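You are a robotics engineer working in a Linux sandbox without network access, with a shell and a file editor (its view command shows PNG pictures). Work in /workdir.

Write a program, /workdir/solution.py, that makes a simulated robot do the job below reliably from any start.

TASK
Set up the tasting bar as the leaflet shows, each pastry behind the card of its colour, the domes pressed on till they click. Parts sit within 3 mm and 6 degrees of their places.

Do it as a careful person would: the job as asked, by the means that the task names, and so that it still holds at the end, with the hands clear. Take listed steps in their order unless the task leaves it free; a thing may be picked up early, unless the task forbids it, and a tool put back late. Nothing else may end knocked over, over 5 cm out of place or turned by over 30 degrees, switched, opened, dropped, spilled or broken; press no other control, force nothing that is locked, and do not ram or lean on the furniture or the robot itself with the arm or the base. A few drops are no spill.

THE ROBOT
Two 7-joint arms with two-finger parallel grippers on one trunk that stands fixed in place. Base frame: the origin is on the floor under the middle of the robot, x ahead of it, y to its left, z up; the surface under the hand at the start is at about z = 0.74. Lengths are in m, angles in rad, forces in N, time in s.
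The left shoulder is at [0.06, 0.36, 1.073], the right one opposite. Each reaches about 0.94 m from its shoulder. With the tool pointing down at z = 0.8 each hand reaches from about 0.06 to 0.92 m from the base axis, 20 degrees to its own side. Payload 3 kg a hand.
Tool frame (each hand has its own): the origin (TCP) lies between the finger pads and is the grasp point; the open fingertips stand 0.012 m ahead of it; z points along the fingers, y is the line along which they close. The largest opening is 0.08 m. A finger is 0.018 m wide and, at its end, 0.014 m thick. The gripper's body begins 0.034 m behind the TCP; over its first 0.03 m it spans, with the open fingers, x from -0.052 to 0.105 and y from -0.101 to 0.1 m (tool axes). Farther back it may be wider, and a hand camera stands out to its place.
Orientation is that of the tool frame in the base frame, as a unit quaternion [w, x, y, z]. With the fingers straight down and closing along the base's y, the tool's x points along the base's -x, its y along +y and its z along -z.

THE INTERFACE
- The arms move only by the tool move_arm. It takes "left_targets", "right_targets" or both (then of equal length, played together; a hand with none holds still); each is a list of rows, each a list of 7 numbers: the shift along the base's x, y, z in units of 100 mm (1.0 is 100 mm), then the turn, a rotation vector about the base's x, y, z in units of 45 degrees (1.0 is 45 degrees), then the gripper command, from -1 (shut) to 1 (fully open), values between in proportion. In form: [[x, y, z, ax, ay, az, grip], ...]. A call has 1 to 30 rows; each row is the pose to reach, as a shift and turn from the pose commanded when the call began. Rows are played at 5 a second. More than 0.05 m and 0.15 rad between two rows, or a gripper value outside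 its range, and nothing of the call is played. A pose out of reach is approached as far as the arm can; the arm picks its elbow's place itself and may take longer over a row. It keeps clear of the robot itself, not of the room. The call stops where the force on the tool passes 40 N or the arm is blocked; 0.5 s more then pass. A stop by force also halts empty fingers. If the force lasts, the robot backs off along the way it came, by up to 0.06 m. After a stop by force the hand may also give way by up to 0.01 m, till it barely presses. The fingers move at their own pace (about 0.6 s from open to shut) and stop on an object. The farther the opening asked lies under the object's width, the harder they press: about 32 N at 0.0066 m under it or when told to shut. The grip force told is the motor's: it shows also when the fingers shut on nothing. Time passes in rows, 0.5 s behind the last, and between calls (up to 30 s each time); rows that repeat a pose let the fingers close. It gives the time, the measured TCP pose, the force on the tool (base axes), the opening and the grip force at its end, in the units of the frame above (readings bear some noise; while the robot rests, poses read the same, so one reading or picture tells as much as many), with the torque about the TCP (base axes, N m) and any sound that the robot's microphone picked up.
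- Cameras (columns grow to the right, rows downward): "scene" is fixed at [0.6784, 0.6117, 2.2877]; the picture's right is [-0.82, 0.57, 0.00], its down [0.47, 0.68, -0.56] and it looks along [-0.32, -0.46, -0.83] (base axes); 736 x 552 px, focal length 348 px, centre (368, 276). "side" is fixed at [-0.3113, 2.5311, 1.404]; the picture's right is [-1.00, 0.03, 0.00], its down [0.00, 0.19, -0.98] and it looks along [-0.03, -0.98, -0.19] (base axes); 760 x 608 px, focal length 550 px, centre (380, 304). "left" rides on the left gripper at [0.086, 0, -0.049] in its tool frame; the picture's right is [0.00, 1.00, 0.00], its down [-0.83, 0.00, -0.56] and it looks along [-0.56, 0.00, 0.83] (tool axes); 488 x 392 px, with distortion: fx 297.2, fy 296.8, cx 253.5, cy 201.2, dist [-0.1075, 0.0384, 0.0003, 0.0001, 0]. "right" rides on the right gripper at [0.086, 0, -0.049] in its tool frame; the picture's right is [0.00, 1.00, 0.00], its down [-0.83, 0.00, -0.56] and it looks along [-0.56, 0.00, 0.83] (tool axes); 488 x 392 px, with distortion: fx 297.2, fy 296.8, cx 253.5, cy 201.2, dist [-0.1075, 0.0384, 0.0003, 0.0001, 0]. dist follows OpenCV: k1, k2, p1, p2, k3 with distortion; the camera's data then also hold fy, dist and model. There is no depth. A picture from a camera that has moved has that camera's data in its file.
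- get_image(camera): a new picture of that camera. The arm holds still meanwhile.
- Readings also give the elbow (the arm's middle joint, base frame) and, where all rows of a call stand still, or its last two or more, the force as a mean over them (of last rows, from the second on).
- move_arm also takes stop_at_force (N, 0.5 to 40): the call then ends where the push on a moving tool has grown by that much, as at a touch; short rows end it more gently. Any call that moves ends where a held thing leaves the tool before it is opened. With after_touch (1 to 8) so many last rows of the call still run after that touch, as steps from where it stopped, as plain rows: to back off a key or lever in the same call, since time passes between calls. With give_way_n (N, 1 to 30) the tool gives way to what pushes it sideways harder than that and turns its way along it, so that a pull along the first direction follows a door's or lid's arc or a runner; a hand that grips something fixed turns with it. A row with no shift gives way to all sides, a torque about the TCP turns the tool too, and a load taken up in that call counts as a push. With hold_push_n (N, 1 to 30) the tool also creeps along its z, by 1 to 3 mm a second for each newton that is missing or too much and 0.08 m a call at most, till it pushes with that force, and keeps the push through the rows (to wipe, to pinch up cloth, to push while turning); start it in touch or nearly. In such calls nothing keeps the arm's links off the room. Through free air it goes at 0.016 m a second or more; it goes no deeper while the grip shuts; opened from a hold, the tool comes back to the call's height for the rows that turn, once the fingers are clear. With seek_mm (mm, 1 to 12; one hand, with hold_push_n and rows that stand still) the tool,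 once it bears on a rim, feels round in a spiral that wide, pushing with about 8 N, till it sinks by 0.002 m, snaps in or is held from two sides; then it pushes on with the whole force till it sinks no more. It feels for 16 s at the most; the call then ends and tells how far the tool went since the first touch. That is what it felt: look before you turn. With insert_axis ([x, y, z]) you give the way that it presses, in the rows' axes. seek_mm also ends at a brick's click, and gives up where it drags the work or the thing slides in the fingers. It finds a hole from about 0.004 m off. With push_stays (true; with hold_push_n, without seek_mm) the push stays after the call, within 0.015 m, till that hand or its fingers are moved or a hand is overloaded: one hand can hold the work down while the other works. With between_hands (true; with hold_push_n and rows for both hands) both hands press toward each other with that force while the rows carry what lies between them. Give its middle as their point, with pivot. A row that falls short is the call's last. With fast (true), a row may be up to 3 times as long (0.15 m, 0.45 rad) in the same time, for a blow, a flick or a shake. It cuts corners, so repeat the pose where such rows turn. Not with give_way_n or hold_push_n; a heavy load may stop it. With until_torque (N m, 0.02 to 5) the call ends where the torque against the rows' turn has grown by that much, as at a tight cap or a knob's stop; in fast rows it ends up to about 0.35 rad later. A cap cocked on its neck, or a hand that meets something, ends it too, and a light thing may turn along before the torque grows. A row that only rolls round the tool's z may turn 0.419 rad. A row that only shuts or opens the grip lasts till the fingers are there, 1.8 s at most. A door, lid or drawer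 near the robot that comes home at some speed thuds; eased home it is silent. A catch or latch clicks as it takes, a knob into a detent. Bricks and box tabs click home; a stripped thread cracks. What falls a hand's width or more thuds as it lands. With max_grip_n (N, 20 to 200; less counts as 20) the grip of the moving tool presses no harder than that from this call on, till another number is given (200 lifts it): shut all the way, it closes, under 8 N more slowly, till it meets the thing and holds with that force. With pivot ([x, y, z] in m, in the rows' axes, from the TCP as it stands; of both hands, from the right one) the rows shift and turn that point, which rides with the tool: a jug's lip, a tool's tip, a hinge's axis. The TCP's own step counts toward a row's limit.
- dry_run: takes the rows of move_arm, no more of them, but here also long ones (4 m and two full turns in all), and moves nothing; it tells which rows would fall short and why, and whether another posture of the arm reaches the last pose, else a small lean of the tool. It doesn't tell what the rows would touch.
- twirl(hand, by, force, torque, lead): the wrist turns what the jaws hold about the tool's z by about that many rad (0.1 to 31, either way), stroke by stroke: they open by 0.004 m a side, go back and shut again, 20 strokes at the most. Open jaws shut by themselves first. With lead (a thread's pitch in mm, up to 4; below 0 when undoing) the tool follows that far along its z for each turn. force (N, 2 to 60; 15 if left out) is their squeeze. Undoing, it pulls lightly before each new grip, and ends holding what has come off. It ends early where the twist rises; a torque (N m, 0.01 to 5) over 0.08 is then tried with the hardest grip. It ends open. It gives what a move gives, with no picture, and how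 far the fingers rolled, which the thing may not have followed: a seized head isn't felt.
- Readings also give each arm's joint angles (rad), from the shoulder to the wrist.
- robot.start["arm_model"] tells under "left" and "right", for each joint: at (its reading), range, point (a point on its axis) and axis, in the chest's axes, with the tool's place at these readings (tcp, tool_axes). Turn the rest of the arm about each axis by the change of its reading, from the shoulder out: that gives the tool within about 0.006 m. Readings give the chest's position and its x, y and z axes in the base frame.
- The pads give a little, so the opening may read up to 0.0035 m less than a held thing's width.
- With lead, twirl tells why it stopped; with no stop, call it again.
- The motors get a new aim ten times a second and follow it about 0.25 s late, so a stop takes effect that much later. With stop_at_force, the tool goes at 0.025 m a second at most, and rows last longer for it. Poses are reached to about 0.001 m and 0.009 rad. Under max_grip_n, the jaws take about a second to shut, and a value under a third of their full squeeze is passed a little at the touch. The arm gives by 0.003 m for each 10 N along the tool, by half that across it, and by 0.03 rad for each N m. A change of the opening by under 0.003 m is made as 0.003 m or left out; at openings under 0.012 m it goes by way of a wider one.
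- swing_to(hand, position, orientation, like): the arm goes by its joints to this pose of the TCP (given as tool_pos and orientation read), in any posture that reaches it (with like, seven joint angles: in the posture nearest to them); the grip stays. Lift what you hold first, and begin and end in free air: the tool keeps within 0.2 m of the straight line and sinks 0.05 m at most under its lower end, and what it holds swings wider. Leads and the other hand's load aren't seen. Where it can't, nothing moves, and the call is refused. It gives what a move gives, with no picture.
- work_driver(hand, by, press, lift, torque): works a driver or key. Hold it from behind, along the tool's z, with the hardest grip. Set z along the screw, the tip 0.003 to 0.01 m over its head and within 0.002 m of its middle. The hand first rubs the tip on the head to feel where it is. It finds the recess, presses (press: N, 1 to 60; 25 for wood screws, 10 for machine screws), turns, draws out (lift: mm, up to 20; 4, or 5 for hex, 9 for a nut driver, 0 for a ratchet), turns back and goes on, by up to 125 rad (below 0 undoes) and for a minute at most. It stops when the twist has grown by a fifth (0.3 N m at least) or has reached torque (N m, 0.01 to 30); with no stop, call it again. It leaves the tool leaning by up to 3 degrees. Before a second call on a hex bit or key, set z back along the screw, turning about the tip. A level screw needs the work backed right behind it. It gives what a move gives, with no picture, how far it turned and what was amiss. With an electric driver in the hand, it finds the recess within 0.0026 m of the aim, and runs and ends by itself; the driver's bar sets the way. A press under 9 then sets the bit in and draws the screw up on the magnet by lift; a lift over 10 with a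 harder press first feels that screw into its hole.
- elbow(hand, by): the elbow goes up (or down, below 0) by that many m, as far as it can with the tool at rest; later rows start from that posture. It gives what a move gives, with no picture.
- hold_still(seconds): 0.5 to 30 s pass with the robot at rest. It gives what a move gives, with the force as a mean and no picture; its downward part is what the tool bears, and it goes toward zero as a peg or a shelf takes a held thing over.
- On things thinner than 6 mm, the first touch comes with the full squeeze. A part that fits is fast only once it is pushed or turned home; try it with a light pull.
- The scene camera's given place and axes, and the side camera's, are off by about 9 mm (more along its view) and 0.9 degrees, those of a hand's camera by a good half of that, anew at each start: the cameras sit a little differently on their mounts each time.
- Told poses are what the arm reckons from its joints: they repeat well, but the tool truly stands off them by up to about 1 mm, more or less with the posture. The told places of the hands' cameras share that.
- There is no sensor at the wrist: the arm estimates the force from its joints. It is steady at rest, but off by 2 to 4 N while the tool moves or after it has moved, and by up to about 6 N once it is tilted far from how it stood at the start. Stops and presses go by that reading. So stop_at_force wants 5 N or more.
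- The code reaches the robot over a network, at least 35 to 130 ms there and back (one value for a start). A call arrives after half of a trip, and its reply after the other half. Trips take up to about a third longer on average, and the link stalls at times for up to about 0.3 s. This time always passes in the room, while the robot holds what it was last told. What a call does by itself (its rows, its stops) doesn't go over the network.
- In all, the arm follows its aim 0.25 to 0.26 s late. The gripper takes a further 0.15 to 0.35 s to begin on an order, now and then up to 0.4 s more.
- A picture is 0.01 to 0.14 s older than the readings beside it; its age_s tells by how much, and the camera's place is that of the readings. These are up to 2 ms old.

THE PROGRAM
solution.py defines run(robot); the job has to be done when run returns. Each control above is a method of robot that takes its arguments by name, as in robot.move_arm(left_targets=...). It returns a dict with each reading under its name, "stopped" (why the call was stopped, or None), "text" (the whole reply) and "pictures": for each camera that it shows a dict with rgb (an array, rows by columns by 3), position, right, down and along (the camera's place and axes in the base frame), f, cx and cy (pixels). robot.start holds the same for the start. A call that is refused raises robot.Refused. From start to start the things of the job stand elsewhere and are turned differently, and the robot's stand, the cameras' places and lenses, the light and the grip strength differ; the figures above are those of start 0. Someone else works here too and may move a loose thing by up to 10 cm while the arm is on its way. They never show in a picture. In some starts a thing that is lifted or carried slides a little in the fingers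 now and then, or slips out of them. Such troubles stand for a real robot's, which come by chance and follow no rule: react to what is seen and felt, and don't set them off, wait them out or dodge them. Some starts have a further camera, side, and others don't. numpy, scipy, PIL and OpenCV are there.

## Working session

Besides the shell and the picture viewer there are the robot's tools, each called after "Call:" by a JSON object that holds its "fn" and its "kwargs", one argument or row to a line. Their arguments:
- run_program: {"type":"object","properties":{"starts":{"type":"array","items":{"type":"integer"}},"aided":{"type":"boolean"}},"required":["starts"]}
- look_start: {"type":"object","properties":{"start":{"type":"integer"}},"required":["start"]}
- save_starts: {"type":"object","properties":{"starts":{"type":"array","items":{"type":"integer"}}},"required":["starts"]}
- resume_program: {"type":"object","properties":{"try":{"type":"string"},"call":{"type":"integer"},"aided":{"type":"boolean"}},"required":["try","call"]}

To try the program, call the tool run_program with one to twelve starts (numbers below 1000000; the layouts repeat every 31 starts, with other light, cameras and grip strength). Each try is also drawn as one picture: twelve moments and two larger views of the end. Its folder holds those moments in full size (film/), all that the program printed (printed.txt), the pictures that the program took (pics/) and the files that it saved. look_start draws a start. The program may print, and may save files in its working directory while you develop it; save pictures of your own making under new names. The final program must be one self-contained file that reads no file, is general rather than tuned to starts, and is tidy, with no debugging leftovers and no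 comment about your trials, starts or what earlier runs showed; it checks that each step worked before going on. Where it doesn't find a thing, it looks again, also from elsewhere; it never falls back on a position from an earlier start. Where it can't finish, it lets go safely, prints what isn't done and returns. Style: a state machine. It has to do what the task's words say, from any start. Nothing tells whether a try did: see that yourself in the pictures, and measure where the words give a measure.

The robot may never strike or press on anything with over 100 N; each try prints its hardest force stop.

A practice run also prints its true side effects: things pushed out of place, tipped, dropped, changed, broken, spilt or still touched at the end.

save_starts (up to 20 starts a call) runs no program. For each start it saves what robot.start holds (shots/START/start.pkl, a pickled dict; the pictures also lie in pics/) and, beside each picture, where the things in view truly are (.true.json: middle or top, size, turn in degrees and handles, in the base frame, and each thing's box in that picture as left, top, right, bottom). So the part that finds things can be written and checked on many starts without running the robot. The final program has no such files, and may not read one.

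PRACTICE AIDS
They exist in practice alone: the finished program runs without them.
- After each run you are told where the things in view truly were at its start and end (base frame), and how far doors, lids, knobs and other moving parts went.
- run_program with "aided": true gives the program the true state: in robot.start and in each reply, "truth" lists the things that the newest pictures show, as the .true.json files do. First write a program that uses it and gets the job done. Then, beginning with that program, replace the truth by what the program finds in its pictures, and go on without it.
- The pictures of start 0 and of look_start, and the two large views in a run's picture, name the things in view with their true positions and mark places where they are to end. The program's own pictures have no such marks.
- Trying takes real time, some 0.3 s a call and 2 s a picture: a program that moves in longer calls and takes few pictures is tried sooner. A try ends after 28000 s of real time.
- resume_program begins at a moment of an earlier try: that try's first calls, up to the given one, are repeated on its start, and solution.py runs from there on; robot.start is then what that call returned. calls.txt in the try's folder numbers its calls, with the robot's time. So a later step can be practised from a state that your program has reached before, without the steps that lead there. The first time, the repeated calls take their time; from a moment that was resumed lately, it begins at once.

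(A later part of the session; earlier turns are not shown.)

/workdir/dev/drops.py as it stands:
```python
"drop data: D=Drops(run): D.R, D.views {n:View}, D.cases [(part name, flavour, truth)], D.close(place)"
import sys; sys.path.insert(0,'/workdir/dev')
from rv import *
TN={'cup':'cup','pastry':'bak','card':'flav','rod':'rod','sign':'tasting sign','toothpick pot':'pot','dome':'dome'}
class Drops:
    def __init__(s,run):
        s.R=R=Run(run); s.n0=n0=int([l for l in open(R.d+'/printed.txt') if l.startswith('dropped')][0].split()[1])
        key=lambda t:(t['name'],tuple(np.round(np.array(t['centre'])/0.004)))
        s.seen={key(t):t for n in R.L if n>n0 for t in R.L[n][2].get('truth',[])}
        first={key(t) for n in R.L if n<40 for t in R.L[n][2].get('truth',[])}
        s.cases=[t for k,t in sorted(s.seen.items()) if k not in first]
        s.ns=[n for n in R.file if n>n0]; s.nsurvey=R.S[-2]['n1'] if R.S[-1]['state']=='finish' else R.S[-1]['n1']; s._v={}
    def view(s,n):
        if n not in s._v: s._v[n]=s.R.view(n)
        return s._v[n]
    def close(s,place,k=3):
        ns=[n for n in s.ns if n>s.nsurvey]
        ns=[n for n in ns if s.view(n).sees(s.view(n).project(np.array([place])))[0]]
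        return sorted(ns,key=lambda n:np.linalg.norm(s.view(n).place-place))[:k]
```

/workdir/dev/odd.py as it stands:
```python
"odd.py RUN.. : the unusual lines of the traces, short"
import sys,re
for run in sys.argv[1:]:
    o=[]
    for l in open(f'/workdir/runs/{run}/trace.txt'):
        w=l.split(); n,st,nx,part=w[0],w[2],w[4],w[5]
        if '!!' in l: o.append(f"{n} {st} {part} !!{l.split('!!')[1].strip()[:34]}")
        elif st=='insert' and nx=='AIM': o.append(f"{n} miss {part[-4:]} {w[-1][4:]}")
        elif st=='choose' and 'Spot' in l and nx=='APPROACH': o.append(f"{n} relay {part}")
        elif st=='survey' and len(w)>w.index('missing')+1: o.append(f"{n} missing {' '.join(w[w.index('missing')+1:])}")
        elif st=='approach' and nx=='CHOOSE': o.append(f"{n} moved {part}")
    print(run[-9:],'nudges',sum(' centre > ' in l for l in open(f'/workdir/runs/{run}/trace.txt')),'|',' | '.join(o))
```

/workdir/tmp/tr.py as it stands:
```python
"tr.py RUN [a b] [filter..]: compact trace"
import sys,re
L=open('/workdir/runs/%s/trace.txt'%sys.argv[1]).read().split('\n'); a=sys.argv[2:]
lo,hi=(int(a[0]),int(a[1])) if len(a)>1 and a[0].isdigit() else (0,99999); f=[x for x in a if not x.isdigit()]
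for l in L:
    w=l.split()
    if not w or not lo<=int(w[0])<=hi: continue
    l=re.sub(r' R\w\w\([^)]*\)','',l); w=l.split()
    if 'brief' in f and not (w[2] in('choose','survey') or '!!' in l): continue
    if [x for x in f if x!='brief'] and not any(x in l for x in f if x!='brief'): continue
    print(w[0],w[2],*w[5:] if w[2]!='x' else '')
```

```bash
cd /workdir; cat dev/src/25_looks*
```

```text
# ---------------------------------------------------------------- the loose parts
# Tints are (log red/green, log green/blue, log lightness) against the table top.

PASTRY_TINTS = {'green': (-0.35, 0.35, -0.29), 'yellow': (0.05, 0.51, 0.0),
                'purple': (0.18, -0.58, -0.24), 'brown': (0.18, 0.07, -0.68)}
GLAZE_TINT = (0.22, 0.34, -0.27)
OFF_TEAL = np.array([1.0, -0.6, -0.4])
OFF_CARD = {'green': (1, -0.8, 0), 'yellow': (-0.3, -0.3, 1), 'purple': (0, 1, -0.8), 'brown': LIGHTER}
FLAVOUR_TESTS = {
    'green': lambda view: (view.red < -0.17) & (view.yellow > 0.15),
    'yellow': lambda view: (view.yellow > 0.42) & (np.abs(view.red - 0.04) < 0.12),
    'purple': lambda view: (view.yellow < -0.22) & (view.red > 0.0),
    'brown': lambda view: (view.red > 0.08) & (np.abs(view.yellow - 0.06) < 0.1) & (view.light < -0.45)}


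def tint_colour(tint):
    log = np.array([tint[0], 0.0, -tint[1]])
    return np.exp(log - log.mean() + tint[2])


def is_white(view):
    return (view.red < -0.035) & (view.yellow < -0.03) & (view.red > -0.2) & (view.light > -0.6)


def is_teal(view):
    return (view.red < -0.25) & (view.yellow < 0.08)


def is_black(view):
    return (view.light < -0.68) & (view.red < 0.07) | (view.light < -0.95) & (view.red < 0.15)


def is_brass(view):
    return (view.yellow > 0.25) & (view.red > -0.08) & (view.red < 0.15) & (view.light < -0.15)


def is_glaze(view):
    return (view.red > 0.13) & (view.yellow > 0.2) & (view.yellow < 0.5)


def is_dark_spot(view):
    return (view.light < cv2.blur(view.light, (31, 31)) - 0.15) & (view.red > 0.0) & (np.abs(view.yellow - 0.12) < 0.18)


def is_lying_brown(view):
    return (view.red - view.yellow > 0.07) & (view.red > 0.1) & (view.yellow > -0.08) & (view.light < -0.4)


def is_lying_black(view):
    return (view.light < -0.45) & (view.red < -0.07) & (view.yellow < -0.08)


def closed(mask, size=13):
    """The mask without specks, and with gaps like those of lettering filled."""
    mask = cv2.morphologyEx(mask.astype(np.uint8), cv2.MORPH_OPEN, np.ones((2, 2)))
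    return cv2.morphologyEx(mask, cv2.MORPH_CLOSE, cv2.getStructuringElement(cv2.MORPH_ELLIPSE, (size, size))) > 0


def is_busy(view):
    return np.abs(view.light - cv2.blur(view.light, (13, 13))) > 0.1


def is_darker(view):
    return view.light < cv2.blur(view.light, (13, 13)) - 0.04


def is_wood(view):
    return (view.red > -0.05) & (view.yellow > -0.06) & (view.light > -1.0)


# A grip: the opening to come with, the width that is held, the height of the fingertips over the part's lowest
# point, the tool's yaw to the part, the grasp point's shift from the middle along the tool's x, a cost, and the
# pitches of the tool that may be used, in degrees.
PITCHES = (0, 10, -10, 20, -20, 28, 35, 42, 48, -42, -48)
Grip = namedtuple('Grip', 'opening width tips yaw shift cost pitches', defaults=(0.0, 0.0, 0.0, PITCHES))

# A rest is a way to stand or lie on a level: the turn away from upright, and the grips that take the part from there.
Rest = namedtuple('Rest', 'turn grips')
UPRIGHT, TOP_AHEAD, FACE_UP, UPSIDE_DOWN = (0, 0, 0), (0, math.pi / 2, 0), (math.pi / 2, 0, 0), (0, math.pi, 0)
SKIM = 0.0012           # fingertips just over the level


def lying_grips(width, tips, places):
    """Grips across a round part that lies; the places are measured from its middle toward its top, the best first."""
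    return [Grip(width + room, width, tips, yaw, -place * math.cos(yaw), 2.0 * rank + cost)
            for rank, place in enumerate(places) for yaw in (0.0, math.pi) for room, cost in ((0.02, 0.0), (0.01, 3.0))]


# A mark tells a part's top from its bottom: points that pass a colour test, and the way they face, if only one.
Mark = namedtuple('Mark', 'test points normal', defaults=[(0, 0, 0)])


class Part:
    """A loose part of the bar. Its frame stands in the middle of its underside."""
    name = ''
    half, radius, height = (0.0, 0.0), 0.0, 0.0
    stands_at = 0.0         # its underside over the table where it is laid out
    seated_at = 0.0         # its underside over the table in its place on the board
    sunk = 0.0              # how deep it sits in that place
    drop = 0.0              # how far over that place it has to be let go
    yaw_step = 0.0          # of the search; 0 for round parts
    rests = ()              # upright first; each of the others is a step farther from it
    mark = None
    probes = ()             # shifts along its x at which other edges may be taken for its ends
    leans = ()              # turns about its x at which it may be propped up and look as if it lay flat
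    play = 0.0              # how far off its place it may seem when it is in
    grip_force = 200.0
    is_soft = False         # a soft part is held between fingers that only just touch it
    stands_free = True      # it stays upright when it is set down on a level
    flip_cost = 0.0         # of setting it down with its back to the front

    def __init__(self, flavour=None):
        self.flavour = flavour
        self.frame = None   # None while it isn't known where it is
        self.seat = None    # its place on the board, once it is there
        self.offset = None  # from the middle of that place, as last seen
        self.is_askew = False   # it has to be stood up on the table before it can be gripped well

    def __str__(self):
        return f'{self.flavour} {self.name}' if self.flavour else self.name

    def solids(self, frame):
        return [Solid(frame, self.half, self.radius, 0.0, self.height)]

    def middle(self, frame):
        return frame((0, 0, self.height / 2))

    def lowest(self, frame):
        return min(solid.bounds[0][2] for solid in self.solids(frame))

    def extent(self, rest):
        """Half its size along the level's axes when it rests like this."""
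        return np.abs(turn(rest.turn)) @ (*np.add(self.half, self.radius), self.height / 2)

    def resting(self, rest):
        """Its frame when it rests like this with its middle over the origin."""
        return Frame(self.extent(rest)[2] * UP, turn(rest.turn)) @ Frame(-self.height / 2 * UP)

    def rests_near(self, frame):
        """The rest that is most like this frame, and those that are not much less so."""
        def upward(axes):
            x, y, z = axes[2]
            return np.array([abs(x), abs(y), z] if self.yaw_step else [math.hypot(x, y), z])

        likeness = np.array([upward(turn(rest.turn)) @ upward(frame.axes) for rest in self.rests])
        return [self.rests[i] for i in np.argsort(-likeness) if likeness[i] > likeness.max() - 0.6]

    def like(self, frame, other):
        """Of the frames in which the part looks the same as in this one, the one turned most like the other."""
        if self.yaw_step:
            return like(frame, other)
        x, y, _ = other.axes[:, 0] @ frame.axes
        return frame.moved((0, 0, 0, 0, 0, math.atan2(y, x)))

    def turned_over(self, frame):
        return frame.moved((0, 0, self.height, 0, math.pi, 0))

    def has_colour(self, view):
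        return self.patches()[0].test(view)

    def resting_patches(self, rest):
        x, y, z = self.extent(rest)
        radius = self.radius * (rest.turn != TOP_AHEAD)
        return self.patches() if rest.turn == UPRIGHT else [Patch(self.has_colour, z, (x - radius, y - radius), radius, 0.01)]

    def patches(self):
        """What shows of it from above when it stands upright."""
        raise NotImplementedError

    def outline(self, eye):
        raise NotImplementedError

    def held_outline(self, eye):
        return self.outline(eye)

    def lying_outline(self, eye):
        return self.outline(eye)

    def sunk_outline(self, eye):
        """What shows of the outline where the part sits in a well, a slot or a holder."""
        outline = self.outline(eye)
        return outline[outline[:, 2] > self.sunk]


class Cup(Part):
    name, radius, height, seated_at, sunk = 'cup', 0.026, 0.02, 0.022, 0.008
    rests, grip_force = [Rest(UPRIGHT, [Grip(0.068, 0.051, 0.011)])], 20.0
    BODY = revolved([(0.0238, 0), (0.0258, 0.003), (0.0258, 0.02)])

    def patches(self):
        return [Patch(is_white, 0.02, (0, 0), 0.026, 0.01)]

    def outline(self, eye):
        return self.rim_outline(eye) if unit(eye)[2] > 0.93 else silhouette(self.BODY, eye, 80, OFF_WHITE)

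    @staticmethod
    def rim_outline(eye):
        return np.vstack([edge_ring((0, 0, 0.0197), 0.026, 48, OFF_WHITE), edge_ring((0, 0, 0.0197), 0.0233, 48, -OFF_WHITE)])


class Pastry(Part):
    name, radius, height, stands_at, seated_at, sunk = 'pastry', 0.0195, 0.0244, 0.004, 0.0275, 0.0145
    drop, play, grip_force, is_soft = 0.0055, 0.003, 20.0, True
    rests = [Rest(UPRIGHT, [Grip(0.056, 0.0365, 0.011), Grip(0.046, 0.0365, 0.011, cost=1.0)]),
             Rest(TOP_AHEAD, lying_grips(0.0365, 0.004, (0.008, 0.0))),
             Rest(UPSIDE_DOWN, [Grip(0.054, 0.0365, 0.003)])]
    mark = Mark(is_glaze, revolved([(0.005, height)], 8), UP)
    CENTRING = Rest(UPRIGHT, [Grip(0.052, 0.0382, 0.0165)])     # over the rim of its cup
    BODY = revolved([(0.0165, 0), (0.0191, 0.0042), (0.0191, 0.0202), (0.0143, 0.0244)])

    def patches(self):
        dough = FLAVOUR_TESTS[self.flavour]
        return [Patch(is_glaze, 0.024, (0, 0), 0.008, 0.008),
                Patch(lambda view: dough(view) | is_glaze(view), 0.022, (0, 0), 0.019, 0.008),
                Patch(lambda view: ~dough(view), 0.024, (0, 0), 0.009, 0.008)]

    def has_colour(self, view):
        return FLAVOUR_TESTS[self.flavour](view) | is_glaze(view) & (cv2.blur(1.0 * FLAVOUR_TESTS[self.flavour](view), (35, 35)) > 0.3)

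    def outline(self, eye, stretch=(1.0, 1.0, 1.0)):
        dough = tint_colour(PASTRY_TINTS[self.flavour])
        glaze = edge_ring((0, 0, self.height), 0.009, 50, unit(dough - tint_colour(GLAZE_TINT)))
        glaze[:, :3] *= stretch
        body = silhouette(self.BODY * stretch, eye, 50, unit(dough.mean() - dough))
        return np.vstack([glaze, body]) if unit(eye - self.height * UP)[2] > 0.2 else body

    def held_outline(self, eye):
        return self.outline(eye, (1.0, 0.94, 1.03))


class Dome(Part):
    name, radius, height, seated_at, sunk = 'dome', 0.0295, 0.04, 0.038, 0.005
    rests = [Rest(UPRIGHT, [Grip(0.04, 0.0145, 0.029)])]
    KNOB = revolved([(0.0074, 0.03), (0.0074, 0.039), (0.0065, 0.04)])
    STEM = revolved([(0.005, 0.0254)])

    def solids(self, frame):
        return [Solid(frame, self.half, self.radius, 0.0, 0.025), Solid(frame, self.half, 0.0075, 0.025, self.height)]

    def patches(self):
        return [Patch(is_teal, 0.035, (0, 0), 0.008, 0.008)]

    def outline(self, eye):
        knob = silhouette(self.KNOB, eye, 60, OFF_TEAL)
        return knob[(knob[:, 2] > 0.0301) | (knob[:, 3:5] @ unit(eye[:2]) < 0.3 * np.linalg.norm(knob[:, 3:5], axis=1))]

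    def held_outline(self, eye):
        outline = silhouette(np.vstack([self.KNOB, self.STEM]), eye, 200, OFF_TEAL)
        return outline[(outline[:, 2] > 0.039) | (outline[:, 2] < 0.0255)]


class Card(Part):
    name, half, height, stands_at, seated_at, sunk = 'card', (0.025, 0.0015), 0.036, 0.0105, 0.018, 0.012
    yaw_step, play, grip_force, stands_free, flip_cost = 10 * DEG, 0.003, 20.0, False, 20.0
    rests = [Rest(UPRIGHT, [Grip(0.064, 0.05, 0.0155, 90 * DEG)]),
             Rest(FACE_UP, [Grip(0.062, 0.05, SKIM, -90 * DEG, -0.014, pitches=(56, 63, 70))]
                  + [Grip(width + 0.01, width, SKIM, (yaw + flip) * DEG, side * reach, 1.0 + 4 * abs(side), PITCHES[:5 if side else None])
                     for width, reach, yaw in ((0.05, 0.019, 90), (0.036, 0.025, 0)) for flip in (0, 180) for side in (0, 0.6, -0.6, 1, -1)])]
    mark = Mark(is_busy, corners(np.linspace(-0.012, 0.012, 12), [0], (0.024, 0.026, 0.028)))
    leans = (-45 * DEG, 45 * DEG)
    SHEET = corners((-0.025, 0.025), (-0.0015, 0.0015), (0, 0.036))
    LETTERING = (0.0191, 0.0306)

    def patches(self):
        test = is_dark_spot if self.flavour == 'brown' else FLAVOUR_TESTS[self.flavour]
        return [Patch(test, 0.032, (0.023, 0), 0.003, 0.012)]

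    def has_colour(self, view):
        return closed((is_lying_brown if self.flavour == 'brown' else FLAVOUR_TESTS[self.flavour])(view), 25)

    def outline(self, eye):
        """Its edges, but not beside the lettering, which would be taken for them; and the foot and top of the lettering."""
        edges = silhouette(self.SHEET, eye, 120, np.array(OFF_CARD[self.flavour]))
        edges = edges[np.abs(edges[:, 2] - np.mean(self.LETTERING)) > 0.0075]
        x, off_letters = (0.01, LIGHTER) if self.flavour == 'yellow' else (0.017, -LIGHTER)
        y = math.copysign(self.half[1], eye[1])
        lines = [edge_line((-x, y, z), (x, y, z), side * UP, 25, off_letters, 3.0) for side, z in zip((-1, 1), self.LETTERING)]
        return np.vstack([edges] + lines * bool(abs(unit(eye - self.height * UP)[1]) > 0.25))


class Pot(Part):
    name, radius, height, seated_at, sunk = 'toothpick pot', 0.017, 0.066, 0.016, 0.014
    rests = [Rest(UPRIGHT, [Grip(0.056, 0.033, 0.031)]),
             Rest(TOP_AHEAD, lying_grips(0.033, SKIM, (0.005, -0.012))),
             Rest(UPSIDE_DOWN, [Grip(0.056, 0.033, 0.025)])]
    mark = Mark(lambda view: is_brass(view) & ~is_busy(view), revolved([(0.008, 0.006)], 8))
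    BODY = revolved([(0.0153, 0), (0.0168, 0.002), (0.0168, 0.046)])

    def patches(self):
        return [Patch(is_brass, z, (0, 0), 0.016, 0.01) for z in (0.018, 0.034)]

    def has_colour(self, view):
        return closed((view.yellow - view.red > 0.13) & (view.red > -0.1))

    def outline(self, eye, redder=0.0):
        return silhouette(self.BODY, eye, 80, np.array([redder, -1.0 - redder, 1.0]))

    def held_outline(self, eye):
        outline = self.outline(eye, 0.6)
        return outline[outline[:, 2] < 0.0455]

    def sunk_outline(self, eye):
        outline = self.outline(eye, 1.2)
        return outline[outline[:, 2] > self.sunk]


class Rod(Part):
    name, radius, height, stands_at, seated_at, sunk = 'rod', 0.008, 0.131, 0.008, 0.014, 0.016
    rests = [Rest(UPRIGHT, [Grip(0.04, 0.015, 0.093)]), Rest(TOP_AHEAD, lying_grips(0.015, SKIM, (0.035, 0.046, 0.02, 0.0, -0.025)))]
    SHAFT = revolved([(0.0077, 0.017), (0.0077, 0.1185)])
    FOOT = revolved([(0.0037, 0), (0.0047, 0.001), (0.0047, 0.017)])

    def solids(self, frame):
        return [Solid(frame, self.half, 0.0047, 0.0, self.height), Solid(frame, self.half, self.radius, 0.017, 0.119)]

    def patches(self):
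        return [Patch(is_black, z, (0, 0), 0.007, 0.008) for z in (0.03, 0.065, 0.1)]

    def has_colour(self, view):
        return is_lying_black(view)

    def outline(self, eye):
        return silhouette(self.SHAFT, eye, 120, LIGHTER)

    def lying_outline(self, eye):
        pin = silhouette(self.FOOT, eye, 40, LIGHTER)
        return np.vstack([self.outline(eye), pin[pin[:, 2] < 0.012]])

    def held_outline(self, eye):
        shaft, pin = silhouette(self.SHAFT, eye, 240, LIGHTER), silhouette(self.FOOT, eye, 50, LIGHTER)
        return np.vstack([shaft[(shaft[:, 2] < 0.03) & (np.abs(shaft[:, 5]) < 0.4)], pin[pin[:, 2] < 0.01]])


class Sign(Part):
    name, half, height, seated_at, sunk, yaw_step = 'sign', (0.12, 0.009), 0.045, 0.133, 0.012, 4 * DEG
    rests = [Rest(UPRIGHT, [Grip(opening, 0.018, tips, shift=shift, cost=cost + 20 * shift)
                            for opening, tips, cost in ((0.04, 0.025, 0.0), (0.028, 0.029, 2.0), (0.026, 0.033, 9.0))
                            for shift in (0.046, 0.055, 0.064, 0.073)]),
             Rest(TOP_AHEAD, [Grip(0.04, 0.018, 0.208, math.pi, -0.006)]),
             Rest(FACE_UP, [Grip(0.064, 0.045, SKIM, yaw, shift, cost) for yaw in (0, math.pi)
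                            for shift, cost in ((-0.095, 0.0), (0.0, 3.0))]),
             Rest(UPSIDE_DOWN, [Grip(0.04, 0.018, 0.018, yaw, -0.102) for yaw in (0, math.pi)])]
    mark = Mark(is_darker, corners((0.0115, 0.0125), [-0.009], np.linspace(0.016, 0.03, 8)), (0, -1, 0))    # between its two words
    probes = (-0.006, -0.004, -0.002, 0.002, 0.004, 0.006)
    BLOCK = corners((-0.12, 0.12), (-0.009, 0.009), (0, 0.045))

    def patches(self):
        return [Patch(is_teal, 0.04, (0.12, 0.009), 0, 0.015)]

    def has_colour(self, view):
        return closed(is_teal(view), 25)

    def outline(self, eye):
        brinks = [edge_line((x, -0.007, self.height), (x, 0.007, self.height), unit((x, 0, 0)), 12, OFF_TEAL)
                  for x in (-0.12, 0.12) if eye[0] / x > 1 and eye[2] > 2 * self.height]
        return np.vstack([silhouette(self.BLOCK, eye, 240, OFF_TEAL), *brinks])

    def lying_outline(self, eye):
        face = self.BLOCK[self.BLOCK[:, 1] * eye[1] > 0]
        return silhouette(face, eye, 240, OFF_TEAL) if abs(unit(eye)[1]) > 0.5 else self.outline(eye)

    def sunk_outline(self, eye):
        return self.outline(eye)


class Seat:
    """A place on the board, and the places that have to be filled before it."""
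    cost = 0.0

    def __init__(self, kind, x, y, flavour=None, needs=()):
        self.kind, self.flavour, self.needs = kind, flavour, needs
        self.frame = upright((x, y, kind.seated_at))
        self.depth = kind.sunk - kind.drop      # how far the part is brought in before it is let go

    def __str__(self):
        return str(self.kind(self.flavour))

    def takes(self, part):
        return isinstance(part, self.kind) and part.flavour == self.flavour

    def release_frame(self, board):
        return board @ self.frame @ Frame(self.kind.drop * UP)


class Spot:
    """A place off the board where a part can be set down for a while."""

    def __init__(self, frame, depth=0.0, cost=0.0):
        self.frame, self.depth, self.cost = frame, depth, cost

    def release_frame(self, board):
        return self.frame


def list_seats():
    """The places in the order of the leaflet's steps."""
    cups = [Seat(Cup, x, WELL_Y) for x in WELL_X]
    pastries = [Seat(Pastry, x, WELL_Y, flavour, [cup]) for x, flavour, cup in zip(WELL_X, FLAVOURS, cups)]
    domes = [Seat(Dome, x, WELL_Y, needs=[pastry]) for x, pastry in zip(WELL_X, pastries)]
    cards = [Seat(Card, x, SLOT_Y, flavour) for x, flavour in zip(WELL_X, FLAVOURS)]
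    rods = [Seat(Rod, x, HOLE_Y) for x in HOLE_X]
    return cups + pastries + domes + cards + [Seat(Pot, POT_WELL_X, WELL_Y)] + rods + [Seat(Sign, 0.0, HOLE_Y, needs=rods)]
```

```bash
cd /workdir; cat dev/src/35_reach* dev/src/40_plan*; cat dev/exp_inject.py
```

```text
# ---------------------------------------------------------------- reach and clearance

FINGERTIP, FINGER_HALF = 0.0124, 0.009
UPPER_ARM, FOREARM, FOREARM_KINK = 0.3266, 0.3928, 12 * DEG
WRIST_BACK, WRIST_ASIDE, WRIST_RADIUS, WRIST_SWAY = 0.2104, 0.088, 0.056, 0.028


def balls(x, y, z, radius):
    """Balls (x, y, z, radius) that fill the shell of a box."""
    lines = [np.linspace(low + radius, high - radius, max(1, math.ceil((high - low - 2 * radius) / (1.7 * radius)) + 1))
             if high - low > 2 * radius else np.array([(low + high) / 2]) for low, high in (x, y, z)]
    centres = corners(*lines)
    shell = np.any((centres == centres.min(axis=0)) | (centres == centres.max(axis=0)), axis=1)
    return np.c_[centres[shell], np.full(shell.sum(), radius)]


HAND = np.vstack([
    balls((-0.024, 0.024), (-0.106, 0.106), (-0.056, -0.031), 0.0125),
    balls((-0.034, 0.034), (-0.106, 0.106), (-0.12, -0.052), 0.034),
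    balls((-0.058, -0.028), (-0.019, 0.019), (-0.088, -0.039), 0.012),
    balls((0.069, 0.112), (-0.02, 0.02), (-0.088, -0.043), 0.011),
    balls((0.03, 0.09), (-0.02, 0.02), (-0.11, -0.07), 0.02),
    balls((-0.075, 0.075), (-0.075, 0.075), (-0.15, -0.1), 0.025),
    balls((-0.048, 0.048), (-0.048, 0.048), (-0.3, -0.12), 0.048)])


def fingers(opening):
    inner = opening / 2
    finger = np.vstack([balls((-FINGER_HALF, FINGER_HALF), (inner, inner + 0.014), (-0.006, FINGERTIP), 0.0035),
                        balls((-0.01, 0.01), (inner + 0.004, inner + 0.02), (-0.02, -0.004), 0.008),
                        balls((-0.011, 0.011), (inner + 0.006, inner + 0.028), (-0.04, -0.016), 0.011)])
    return np.vstack([finger, finger * [1, -1, 1, 1]])


def load_balls(part, held):
    """Balls round a part that sits at the frame `held` in the tool."""
    x, y = np.add(part.half, part.radius)
    shell = balls((-x, x), (-y, y), (0, part.height), 0.008)
    shell = shell[np.hypot(shell[:, 0], shell[:, 1]) < max(x, y) + (0.0 if part.radius else 1.0)]
    return np.c_[held(shell[:, :3]), shell[:, 3]]


def forearm_angle(length):
    """Between the forearm and the line from the wrist to the shoulder, which is this long."""
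    return np.arccos(np.clip((FOREARM ** 2 + length ** 2 - UPPER_ARM ** 2) / (2 * FOREARM * length), -1, 1)) + FOREARM_KINK


def wrists(arm, poses):
    """Where the wrist is at each pose if the elbow is up."""
    back = -tool_axes(poses)[:, :, 2]
    wrist = on_axis = poses[:, :3] + WRIST_BACK * back
    for _ in range(2):
        line = unit(arm.shoulder - wrist)
        angle = forearm_angle(np.linalg.norm(arm.shoulder - wrist, axis=1))[:, None]
        forearm = line * np.cos(angle) + unit(UP - line * line[:, 2:]) * np.sin(angle)
        wrist = on_axis + WRIST_ASIDE * unit(forearm - back * np.sum(forearm * back, axis=1)[:, None])
    return wrist


def ease(arm, poses):
    """How far each pose stays from the arm's limits: 1 or more is easy, 0 or less can't be held."""
    line = wrists(arm, poses) - arm.shoulder
    length, azimuth = np.linalg.norm(line, axis=1), np.arctan2(line[:, 1], line[:, 0])
    forearm_slope = forearm_angle(length) - np.arcsin(line[:, 2] / length)
    along = tool_axes(poses)[:, :, 2]
    tool_slope = np.arctan2(-along[:, 2], along[:, 0] * np.cos(azimuth) + along[:, 1] * np.sin(azimuth))
    roll = arm.side * (poses[:, 3] - azimuth)
    return np.min([(0.7165 - length) / 0.02, (length - 0.25) / 0.05, (tool_slope - forearm_slope - 5 * DEG) / (15 * DEG),
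                   (roll - arm.yaw_range[0] - 8 * DEG) / (15 * DEG), (arm.yaw_range[1] - 8 * DEG - roll) / (15 * DEG)], axis=0)


def clearance(poses, body, solids, arm=None):
    """The gap, up to 25 mm, between the balls of a body at each pose and the solids or the table.

    With an arm, its wrist and the near end of its forearm count too.
    """
    centres = poses[:, None, :3] + np.einsum('nij,kj->nki', tool_axes(poses), body[:, :3])
    radii = body[:, 3]
    if arm:
        wrist = wrists(arm, poses)[:, None]
        inward = unit(arm.shoulder - wrist)
        sway = np.cross(UP, inward) * np.array([-WRIST_SWAY, WRIST_SWAY])[:, None]
        centres = np.hstack([centres, wrist + sway, wrist + inward * np.array([0.07, 0.14])[:, None]])
        radii = np.r_[radii, [WRIST_RADIUS] * 4]
    radii = np.broadcast_to(radii, centres.shape[:2])
    bottoms = centres[..., 2] - radii
    gaps = np.minimum(bottoms - TABLE_Z, 0.025)
    span = (centres - radii[..., None]).min(axis=(0, 1)), (centres + radii[..., None]).max(axis=(0, 1))
    for solid in solids:
        low, high = solid.bounds[0] - 0.025, solid.bounds[1] + 0.025
        if np.any(low > span[1]) or np.any(high < span[0]):
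            continue
        near = ((bottoms < high[2]) & (centres[..., 0] + radii > low[0]) & (centres[..., 0] - radii < high[0])
                & (centres[..., 1] + radii > low[1]) & (centres[..., 1] - radii < high[1]))
        gaps[near] = np.minimum(gaps[near], solid.distance(centres[near]) - radii[near])
    return gaps.min(axis=1)


def find_route(arm, start, goal, solids, body):
    """Waypoints from start to goal: up, across at the lowest height that is clear, and down. None if there are none."""
    def pulled_in(pose, pitch_share):
        inward = unit((arm.shoulder - pose[:3]) * [1, 1, 0])
        distance = apart(pose, arm.shoulder)
        return np.r_[pose[:3] + (distance - np.clip(distance, 0.5, 0.66)) * inward, pose[3], pose[4:] * pitch_share]

    def is_clear(waypoints, margin):
        poses = np.array(spaced(waypoints, 0.015, 0.12))
        return ease(arm, poses).min() > least_ease and clearance(poses, body, solids, arm).min() > margin

    ends = np.array([start, goal])
    least_ease = min(0.0, ease(arm, ends).min() - 0.1)
    start_gap, goal_gap = np.minimum(clearance(ends, body, solids, arm) - 0.003, 0.002)
    for lift in (0.0, 0.015, 0.03, 0.05, 0.07, 0.09, 0.12, 0.15, 0.19, 0.24, 0.3):
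        a, b = (raised(end, max(0.0, ends[:, 2].min() + lift - end[2])) for end in ends)
        if not (is_clear([start, a], start_gap) and is_clear([b, goal], goal_gap)):
            break
        for way in ([a, b], [a, raised(b, a[2] - b[2]), b], [a, pulled_in(a, 1), pulled_in(b, 1), b],
                    [a, pulled_in(a, 0), pulled_in(b, 0), b]):
            if is_clear(way, 0.014):
                return way + [goal]
    return None


# ---------------------------------------------------------------- choosing a hand and a grip

EASY_PITCH, MOST_PITCH, MOST_ROLL = 48 * DEG, 74 * DEG, 25 * DEG
LOOK_HEIGHT = 0.06

Hold = namedtuple('Hold', 'cost grip frame')        # frame: the part in the tool's axes
Stance = namedtuple('Stance', 'cost pose flipped')
Plan = namedtuple('Plan', 'cost arm part seat hold pick place')


def holds(part, rests):
    """The ways to take the part from these rests: each grip with each pitch of the tool, the cheapest first."""
    found = []
    for rest, grip, pitch in ((rest, grip, pitch * DEG) for rest in rests for grip in rest.grips for pitch in grip.pitches):
        height = grip.tips + FINGERTIP * math.cos(pitch) + FINGER_HALF * abs(math.sin(pitch))
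        tool = tool_frame(pose_at(turn(grip.yaw * UP) @ (-grip.shift, 0, height), grip.yaw, pitch))
        found.append(Hold(grip.cost + abs(pitch) / (10 * DEG), grip, tool.inverse() @ part.resting(rest)))
    return sorted(found, key=lambda hold: hold.cost)


def stances(arm, part, held, frame, opening, solids, leeway=0.0):
    """The tool poses that have the held part at this frame, in any turn that looks alike, with a cost for tight ones.

    With some leeway the fingers may be tried where they might touch something.
    """
    spins = np.arange(0, 360, 180 if part.yaw_step else 10) * DEG
    axes = frame.axes @ Rotation.from_rotvec(np.outer(spins, UP)).as_matrix() @ held.axes.T
    points_down = (axes[:, 2, 2] < -math.cos(MOST_PITCH)) & (np.abs(axes[:, 2, 1]) < math.sin(MOST_ROLL))
    axes, spins = axes[points_down], spins[points_down]
    if not len(spins):
        return []
    poses = np.c_[frame.origin - axes @ held.origin, Rotation.from_matrix(axes @ TOOL_DOWN).as_euler('ZYX')]
    poses = np.vstack([poses + [0, 0, 0, turns * 2 * math.pi, 0, 0] for turns in (-1, 0, 1)])
    eases = np.minimum(ease(arm, poses), ease(arm, raised(poses, LOOK_HEIGHT)))
    poses, flipped, eases = poses[eases > 0], np.tile(spins > 0, 3)[eases > 0], eases[eases > 0]
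    if not len(poses):
        return []
    hand_gap = np.min([clearance(raised(poses, z), HAND, solids, arm) for z in (0.0, LOOK_HEIGHT)], axis=0)
    hand_gap = np.minimum(hand_gap, clearance(poses, HAND, part.solids(frame)) + 0.006)
    finger_gap = np.min([clearance(raised(poses, z), fingers(opening), solids) for z in (0.0, 0.015, 0.03)], axis=0)
    costs = (6 * np.clip(1 - hand_gap / 0.02, 0, 1) ** 2 + 6 * np.clip(1 - finger_gap / 0.008, 0, 2) ** 2
             + 3 * np.clip(1 - eases, 0, 1) ** 2 + (np.abs(poses[:, 5]) + np.maximum(np.abs(poses[:, 4]) - EASY_PITCH, 0)) / (5 * DEG))
    usable = (hand_gap > 0.001) & (finger_gap > 0.0008 - leeway)
    return [Stance(*entry) for entry in zip(costs[usable], poses[usable], flipped[usable])]


def release_opening(grip):
    return grip.width + 0.009


def travel_cost(a, b):
    return 2 * apart(a, b) + 0.5 * abs(a[3] - b[3])


def make_plans(scene, arms, jobs, failed):
    """Yields ways to do one of the jobs, each a part and its seat; the cheapest first. The parts are alike and rest alike.

    Ways that resemble one of the failed plans cost more.
    """
    def setback(arm, part, pose):
        return 3 * sum(old.arm is arm and old.part is part and np.linalg.norm(old.pick[3:] - pose[3:]) < 25 * DEG for old in failed)

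    plans = []
    solids = {part: scene.solids(but=part) for part, _ in jobs}
    first = jobs[0][0]
    for hold in holds(first, first.rests_near(first.frame)):
        plans.sort(key=lambda plan: plan.cost)
        while plans and plans[0].cost < hold.cost + 1.5:
            yield plans.pop(0)
        for arm in arms:
            now, picks, places = arm.pose, {}, {}
            for part, seat in jobs:
                if part not in picks:
                    picks[part] = [pick._replace(cost=pick.cost + setback(arm, part, pick.pose)) for pick in
                                   stances(arm, part, hold.frame, part.frame, hold.grip.opening, solids[part], 0.003 * part.is_askew)]
                if picks[part] and seat not in places:
                    places[seat] = stances(arm, part, hold.frame, seat.release_frame(scene.board),
                                           release_opening(hold.grip), solids[part])
                pairs = [Plan(hold.cost + seat.cost + pick.cost + place.cost + part.flip_cost * (pick.flipped != place.flipped)
                              + travel_cost(now, pick.pose) + travel_cost(pick.pose, place.pose),
                              arm, part, seat, hold, pick.pose, place.pose)
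                         for pick in picks[part] for place in places[seat]]
                plans += sorted(pairs, key=lambda plan: plan.cost)[:3]
    yield from sorted(plans, key=lambda plan: plan.cost)


def hand_body(opening, part=None, held=None):
    return np.vstack([HAND, fingers(opening)] + ([load_balls(part, held)] if held else []))


def has_routes(scene, plan):
    """Whether the hand finds a clear way to the part, and with it to its seat."""
    arm, part = plan.arm, plan.part
    return bool(find_route(arm, arm.pose, raised(plan.pick, LOOK_HEIGHT), scene.solids(), hand_body(plan.hold.grip.opening))
                and find_route(arm, raised(plan.pick, 0.03), raised(plan.place, LOOK_HEIGHT), scene.solids(but=part),
                               hand_body(plan.hold.grip.width, part, plan.hold.frame)))


def best_plan(scene, arms, jobs, failed):
    plans = itertools.islice(make_plans(scene, arms, jobs, failed), 40) if jobs else ()
    return next((plan for plan in plans if has_routes(scene, plan)), None)


def shifting_plan(scene, arms, parts, failed):
    """A plan that sets one of the parts down upright, or else so that a further move brings it nearer to that."""
    def jobs_for(scene, part, rest):
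        if rest.turn == UPRIGHT and not part.stands_free:
            return [(part, seat) for seat in scene.open_seats() if seat.takes(part)]
        return [(part, spot) for spot in scene.free_spots(part, rest)]

    def leads_on(part, spot, rests):
        moved = copy.copy(part)
        moved.frame = spot.frame
        after = scene.lacking([part])
        after.parts.append(moved)
        return any(best_plan(after, arms, jobs_for(after, moved, rest), []) for rest in rests)

    for part in parts:
        for step, rest in enumerate(part.rests[:max(map(part.rests.index, part.rests_near(part.frame))) + 1]):
            jobs = jobs_for(scene, part, rest)
            plan = best_plan(scene, arms, jobs, failed)
            if plan and step:
                plan = best_plan(scene, arms, [job for job in jobs if leads_on(*job, part.rests[:step])], failed)
            if plan:
                return plan
    return None


def next_plan(scene, arms, jobs, failed):
    """A plan that brings one of the jobs on; parts that have fallen come first."""
    fallen = list(dict.fromkeys(part for part, _ in jobs if part.is_askew))
    return shifting_plan(scene, arms, fallen, failed) or best_plan(scene, arms, [job for job in jobs if job[0] not in fallen], failed)


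def clearing_plan(scene, arms, jobs, movable, failed):
    """A plan that sets aside a part which is in the way of the jobs, or else brings a job's own part nearer."""
    wanted = [part for part, _ in jobs]
    near = sorted((part for part in movable if part not in wanted),
                  key=lambda part: min(apart(part.frame.origin, other.frame.origin) for other in wanted) - part.height)[:4]
    for size in (1, 2, 3):
        for group in itertools.combinations(near, size):
            plan = next_plan(scene.lacking(group), arms, jobs, failed) and shifting_plan(scene, arms, group, failed)
            if plan:
                return plan
    return shifting_plan(scene, arms, [part for part in movable if part in wanted], failed)


def centring_plan(scene, arms, part):
    """A plan to close the fingers on a pastry in its cup, along the way that it is off the middle."""
    plans = [Plan(hold.cost + stance.cost + travel_cost(arm.pose, stance.pose) + 30 * (tool_axes(stance.pose)[:, 0] @ unit(part.offset)) ** 2,
                  arm, part, part.seat, hold, stance.pose, stance.pose)
             for hold in holds(part, [part.CENTRING]) for arm in arms
             for stance in stances(arm, part, hold.frame, part.frame, hold.grip.opening, scene.solids(but=part))]
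    return min(plans, key=lambda plan: plan.cost, default=None)


def run(robot):
    import random
    key = int(abs(robot.start['left_tool_pos'][0]) * 1e5); rnd = random.Random(key + SEED)
    job = Job(robot); sc = job.scene; dropped = set()
    kinds = KINDS[key % len(KINDS)] if isinstance(KINDS, list) else KINDS
    job.given_up.update(s for s in sc.seats if s.kind.name not in kinds)
    carry = Job.carry
    def carry2(self):
        part, arm = self.part, self.arm
        if part in dropped or part.name not in DROP or not isinstance(self.seat, Seat) or rnd.random() > DROP[part.name]: return carry(self)
        dropped.add(part)
        route = find_route(arm, arm.pose, raised(self.plan.place, LOOK_HEIGHT), sc.solids(), hand_body(arm.opening, part, self.held))
        if route:
            poses = spaced([arm.pose, *route], 0.18 / ROWS_A_SECOND, 0.125)
            k = rnd.randrange(min(2, len(poses) - 1), len(poses))
            if k: arm.play(poses[:k])
        arm.set_opening(self.grip.width + 0.006)
        arm.set_opening(self.grip.width + 0.02)
        return self.lose('TEST DROP')
    Job.carry = carry2
    job.run()
```

```bash
cd /workdir; for s in 45 46; do echo == $s; cat runs/034_start$s/printed.txt | tail -30; done; python3 dev/odd.py 034_start45 034_start46 | tail -70
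```

```text
== 45
toothpick pot: TEST DROP
sign: TEST DROP
sign: is not in its place
Not done: cup
Not done: cup
Not done: cup
Not done: cup
Not done: green pastry
Not done: yellow pastry
Not done: purple pastry
Not done: brown pastry
Not done: dome
Not done: dome
Not done: dome
Not done: dome
Not done: green card
Not done: yellow card
Not done: purple card
Not done: brown card
Not done: sign
== 46
toothpick pot: TEST DROP
toothpick pot: not where it was
sign: TEST DROP
Not done: cup
Not done: cup
Not done: cup
Not done: cup
Not done: green pastry
Not done: yellow pastry
Not done: purple pastry
Not done: brown pastry
Not done: dome
Not done: dome
Not done: dome
Not done: dome
Not done: green card
Not done: yellow card
Not done: purple card
Not done: brown card
Not done: toothpick pot
4_start45 nudges 0 | 119 relay toothpick_pot | 313 check sign !!is not in its place | 315 missing green pastry | 369 missing green pastry
4_start46 nudges 0 | 118 relay toothpick_pot | 118 approach toothpick_pot !!not where it was | 123 missing toothpick pot | 178 missing toothpick pot
```

```bash
cd /workdir; tail -32 runs/034_start45/trace.txt | cut -c1-220; echo; python3 tmp/tr.py 034_start46 55 190 | cut -c1-220 | head -50; cat tmp/pp.py tmp/endv.py; cat dev/t_case.py
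```

```text
171 251 approach > GRASP rod l M(-0.3,-0.1 0.80 96)
175 260 grasp > CARRY rod l M(-0.2,-0.1 0.98 98) H(0.0,0.0 p0.0 y0.0 0.67 41)
182 262 carry > AIM rod l
184 266 aim > INSERT rod l H(0.0,0.0 p0.0 y0.0 0.79 48) B(0.1,0.1 0.90 215) H(0.0,0.0 p0.0 y0.0 0.69 42) B(-0.4,-0.1 0.85 158)
188 271 insert > RELEASE rod l left19.9
191 275 release > CHECK rod l
193 275 check > CHOOSE rod l B(-0.2,-0.1 0.89 202) M(0.2,-0.0 0.85 102)
194 275 choose > APPROACH rod l cost 2 yaw 50>49 pitch 0 Seat
194 279 approach > GRASP rod l M(-0.3,0.2 0.92 110)
198 288 grasp > CARRY rod l M(-0.2,-0.5 1.00 100) H(0.0,0.0 p0.0 y0.0 0.75 44)
205 290 carry > AIM rod l
207 293 aim > INSERT rod l H(0.0,0.0 p0.0 y0.0 0.78 46) B(-0.0,-0.2 0.89 133) H(0.0,0.0 p0.0 y0.0 0.76 45) B(-0.1,-0.2 0.87 116)
211 299 insert > RELEASE rod l left19.6
214 303 release > CHECK rod l
216 303 check > CHOOSE rod l B(0.1,-0.1 0.88 119) M(-0.3,0.2 0.85 102)
217 303 choose > APPROACH sign l cost 3 yaw -104>-91 pitch 0 Seat
217 311 approach > GRASP sign l M(-0.7,-0.6 0.99 227)
222 320 grasp > CARRY sign l M(-0.0,-0.5 0.82 98) H(-0.1,-0.3 p0.3 y0.0 0.91 88)
233 394 survey > CHOOSE sign l Rto(-0.1,-0.2 0.87 169) Rro(0.0,-0.4 0.68 326) Rro(0.7,-0.2 0.60 242) missing 
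288 394 choose > APPROACH sign l cost 9 yaw -90>-91 pitch 28 Seat
288 435 approach > GRASP sign l M(0.1,-0.6 1.00 132)
295 444 grasp > CARRY sign l M(0.2,-0.3 1.00 94) H(-0.4,-0.4 p0.5 y0.0 1.00 74)
302 447 carry > AIM sign l
304 450 aim > INSERT sign l H(0.0,0.0 p0.0 y0.0 1.00 74) B(0.5,-0.3 0.98 176) H(0.0,0.0 p0.0 y0.0 1.00 74) B(0.6,-0.1 0.93 168)
308 456 insert > RELEASE sign l left15.8
311 459 release > CHECK sign l
313 461 check > SURVEY sign l B(0.4,-0.2 0.94 239) M(0.8,-4.5 0.74 94) !!is not in its place
315 527 survey > SURVEY sign l Rto(0.2,0.3 0.88 171) Rro(0.2,-0.3 0.53 256) Rro(0.4,-0.0 0.64 280) missing green pastry
369 612 survey > CHOOSE sign l Rto(0.2,0.3 0.89 173) Rro(0.2,-0.3 0.66 249) Rro(0.4,-0.0 0.74 263) missing green pastry
408 612 choose > CHOOSE sign l cost 9 yaw -90>-91 pitch 28 Seat
408 612 choose > FINISH sign l cost 9 yaw -90>-91 pitch 28 Seat
408 645 finish > DONE sign l

63 survey toothpick_pot r missing
118 choose toothpick_pot r cost 24 yaw 76>149 pitch -17 Spot
118 approach toothpick_pot r M(0.7,1.7 0.41 33) M(-0.7,3.1 0.44 35) M(-0.7,3.1 0.42 34) !!not where it was
123 survey toothpick_pot r missing toothpick pot
178 survey toothpick_pot r missing toothpick pot
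"pp.py cols scale RUN:call[:partindex] .. : pictures with the believed outline"
import sys; sys.path.insert(0,'/workdir/dev')
from drops import *
ims=[];lab=[];Rs={}
for a in sys.argv[3:]:
    run,n,*k=a.split(':'); n=int(n); R=Rs.setdefault(run,None) or Run(run); Rs[run]=R
    n=min(m for m in R.file if m>=n); v=R.view(n); x=R.state(n); sc=R.scene(n); p=sc.parts[int(k[0]) if k else x['part']]; b=R.before(n)
    f=v.tool@Frame(*b['held']) if b['held'] and not k else p.frame
    ims.append(draw(v,p.outline(f.local(v.place)),f,1) if f else bgr(v)); lab.append(str(n))
show(ims,int(sys.argv[1]),float(sys.argv[2]),lab)
"endv.py RUN.. : top views of the board from the last survey"
import sys; sys.path.insert(0,'/workdir/dev')
from drops import *
ims=[]
for run in sys.argv[1:]:
    R=Run(run); x=[s for s in R.S if s['state']=='survey'][-1]; ns=[n for n in R.file if x['n0']<n<=x['n1']]; b=Frame(*x['board'])
    for pt in ((-.06,0,0),(.12,0,0)):
        v=min((R.view(n) for n in ns),key=lambda v:np.linalg.norm(v.project(b(pt))-(244,170))); ims.append(bgr(v))
show(ims[0::2]+ims[1::2],len(sys.argv)-1,0.85)
"t_case.py [filter]: logged drop cases: finder and planner"
import sys,time; sys.path.insert(0,'/workdir/dev')
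from drops import *
CASES=[('031_start2',402,'brown pastry'),('031_start2',603,'brown card'),('031_start2',710,'green card'),('031_start2',1476,'sign'),
('031_start7',719,'dome'),('031_start7',843,'green card'),('031_start7',951,'yellow card'),('031_start7',1494,'purple card'),('031_start7',1871,'toothpick pot'),('031_start7',3046,'sign'),
('031_start10',634,'green card'),('031_start10',704,'purple card'),('031_start10',1267,'yellow card'),('031_start10',1554,'sign'),
('029_start19',784,'purple card'),('029_start19',956,'rod'),('029_start0',356,'brown card'),('028_start0',64,'brown card'),('028_start19',64,'brown card'),('028_start19',530,'rod'),('028_start0',345,'rod')]
def case(run,n,name):
    R=Run(run); x=R.state(n); views=[R.view(m) for m in R.file if x['n0']<m<=x['n1']]; sc=R.scene(n); first=R.scene(R.S[0]['n1'],True); sc.holders=first.holders
    part=next(p for p in sc.parts if str(p)==name and not p.frame); b=R.before(n); rd=R.rd[x['n0']]
    T=[t for m in R.L if m>x['n0'] and m<x['n1']+150 for t in R.truth(m,TN[part.name]) if (part.flavour or '') in t['name'] and not any(q.frame and str(q)==name and apart(q.frame.origin,t['centre'])<.006 for q in sc.parts)]
    return R,sc,part,views,(T[0] if T else None)
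if __name__=='__main__':
  for i,(run,n,name) in enumerate(CASES):
    if not any(a==str(i) or a in name or a=='all' for a in sys.argv[1:]): continue
    R,sc,part,views,t=case(run,n,name); t0=time.time(); notes=[]
    sc.parts=[p for p in sc.parts if p.frame or p is part]; nf=sc.note_found; sc.find_missing(views,True); f=part.frame
    line='%d %s %s truth %s: '%(i,run[1:3]+'_'+run[9:],name,t and (t['centre'],t['tilt']))
    line+='t%.0f err%s'%(f.tilt/DEG,t and np.round((part.middle(f)-t['centre'])*1e3).astype(int).tolist()) if f else 'NOT FOUND'
    line+=' %.0fs'%(time.time()-t0)
    if f and not part.seat:
        arms=fake_arms(R); seat=next(s for s in sc.open_seats() if s.takes(part))
        for _ in range(6):
            jobs=[(part,seat)]; pl=next_plan(sc,arms,jobs,[]) or clearing_plan(sc,arms,jobs,[p for p in sc.parts if p.frame and not p.seat and p.stands_free],[])
            if not pl: line+=' NO PLAN'; break
            line+=' %s%s%d>%d[%.0f]'%(pl.part.name[:3]+':' if pl.part is not part else '',pl.arm.name[0],round(pl.pick[4]/DEG),round(pl.place[4]/DEG),pl.cost)
            if isinstance(pl.seat,Seat): break
            pl.part.frame=pl.seat.frame; pl.part.is_askew=pl.seat.frame.tilt>.1
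    print(line,'%.0fs'%(time.time()-t0),flush=True)
```

```bash
cd /workdir; python3 tmp/tt.py 034_start45 sign 300 412 | head -20; python3 tmp/tt.py 034_start45 board 300 320 | head -5;  python3 tmp/pp.py 3 1.0 034_start45:304 034_start45:307 034_start45:314 034_start46:119 034_start46:121 034_start46:122
```

```text
302 grasp ([0.677, 0.145, 0.823], -90.0, 0) err [0, -1, -2] tilt 1 w18.0
305 aim ([0.697, 0.153, 0.957], -91.0, 1) None w18.0
308 aim ([0.696, 0.153, 0.921], -91.0, 0) err [0, 0, -2] tilt 0 w18.0
314 check ([0.697, 0.153, 0.893], -91.0, 0) None w27.0
369 survey ([0.697, 0.153, 0.893], -91.0, 0) err [0, -1, 0] tilt 0 w79.7
408 survey ([0.697, 0.153, 0.893], -91.0, 0) err [0, -1, 0] tilt 0 w79.7Traceback (most recent call last):
  File "/workdir/tmp/tt.py", line 7, in <module>
    x=R.state(n); sc=R.scene(n,True); p=sc.parts[x['part']] if x['part'] is not None and str(sc.parts[x['part']])==name else next(q for q in sc.parts if str(q)==name)
                                                                                                                             ~~~~^^^^^^^^^^^^^^^^^^^^^^^^^^^^^^^^^^^^^
StopIteration
```

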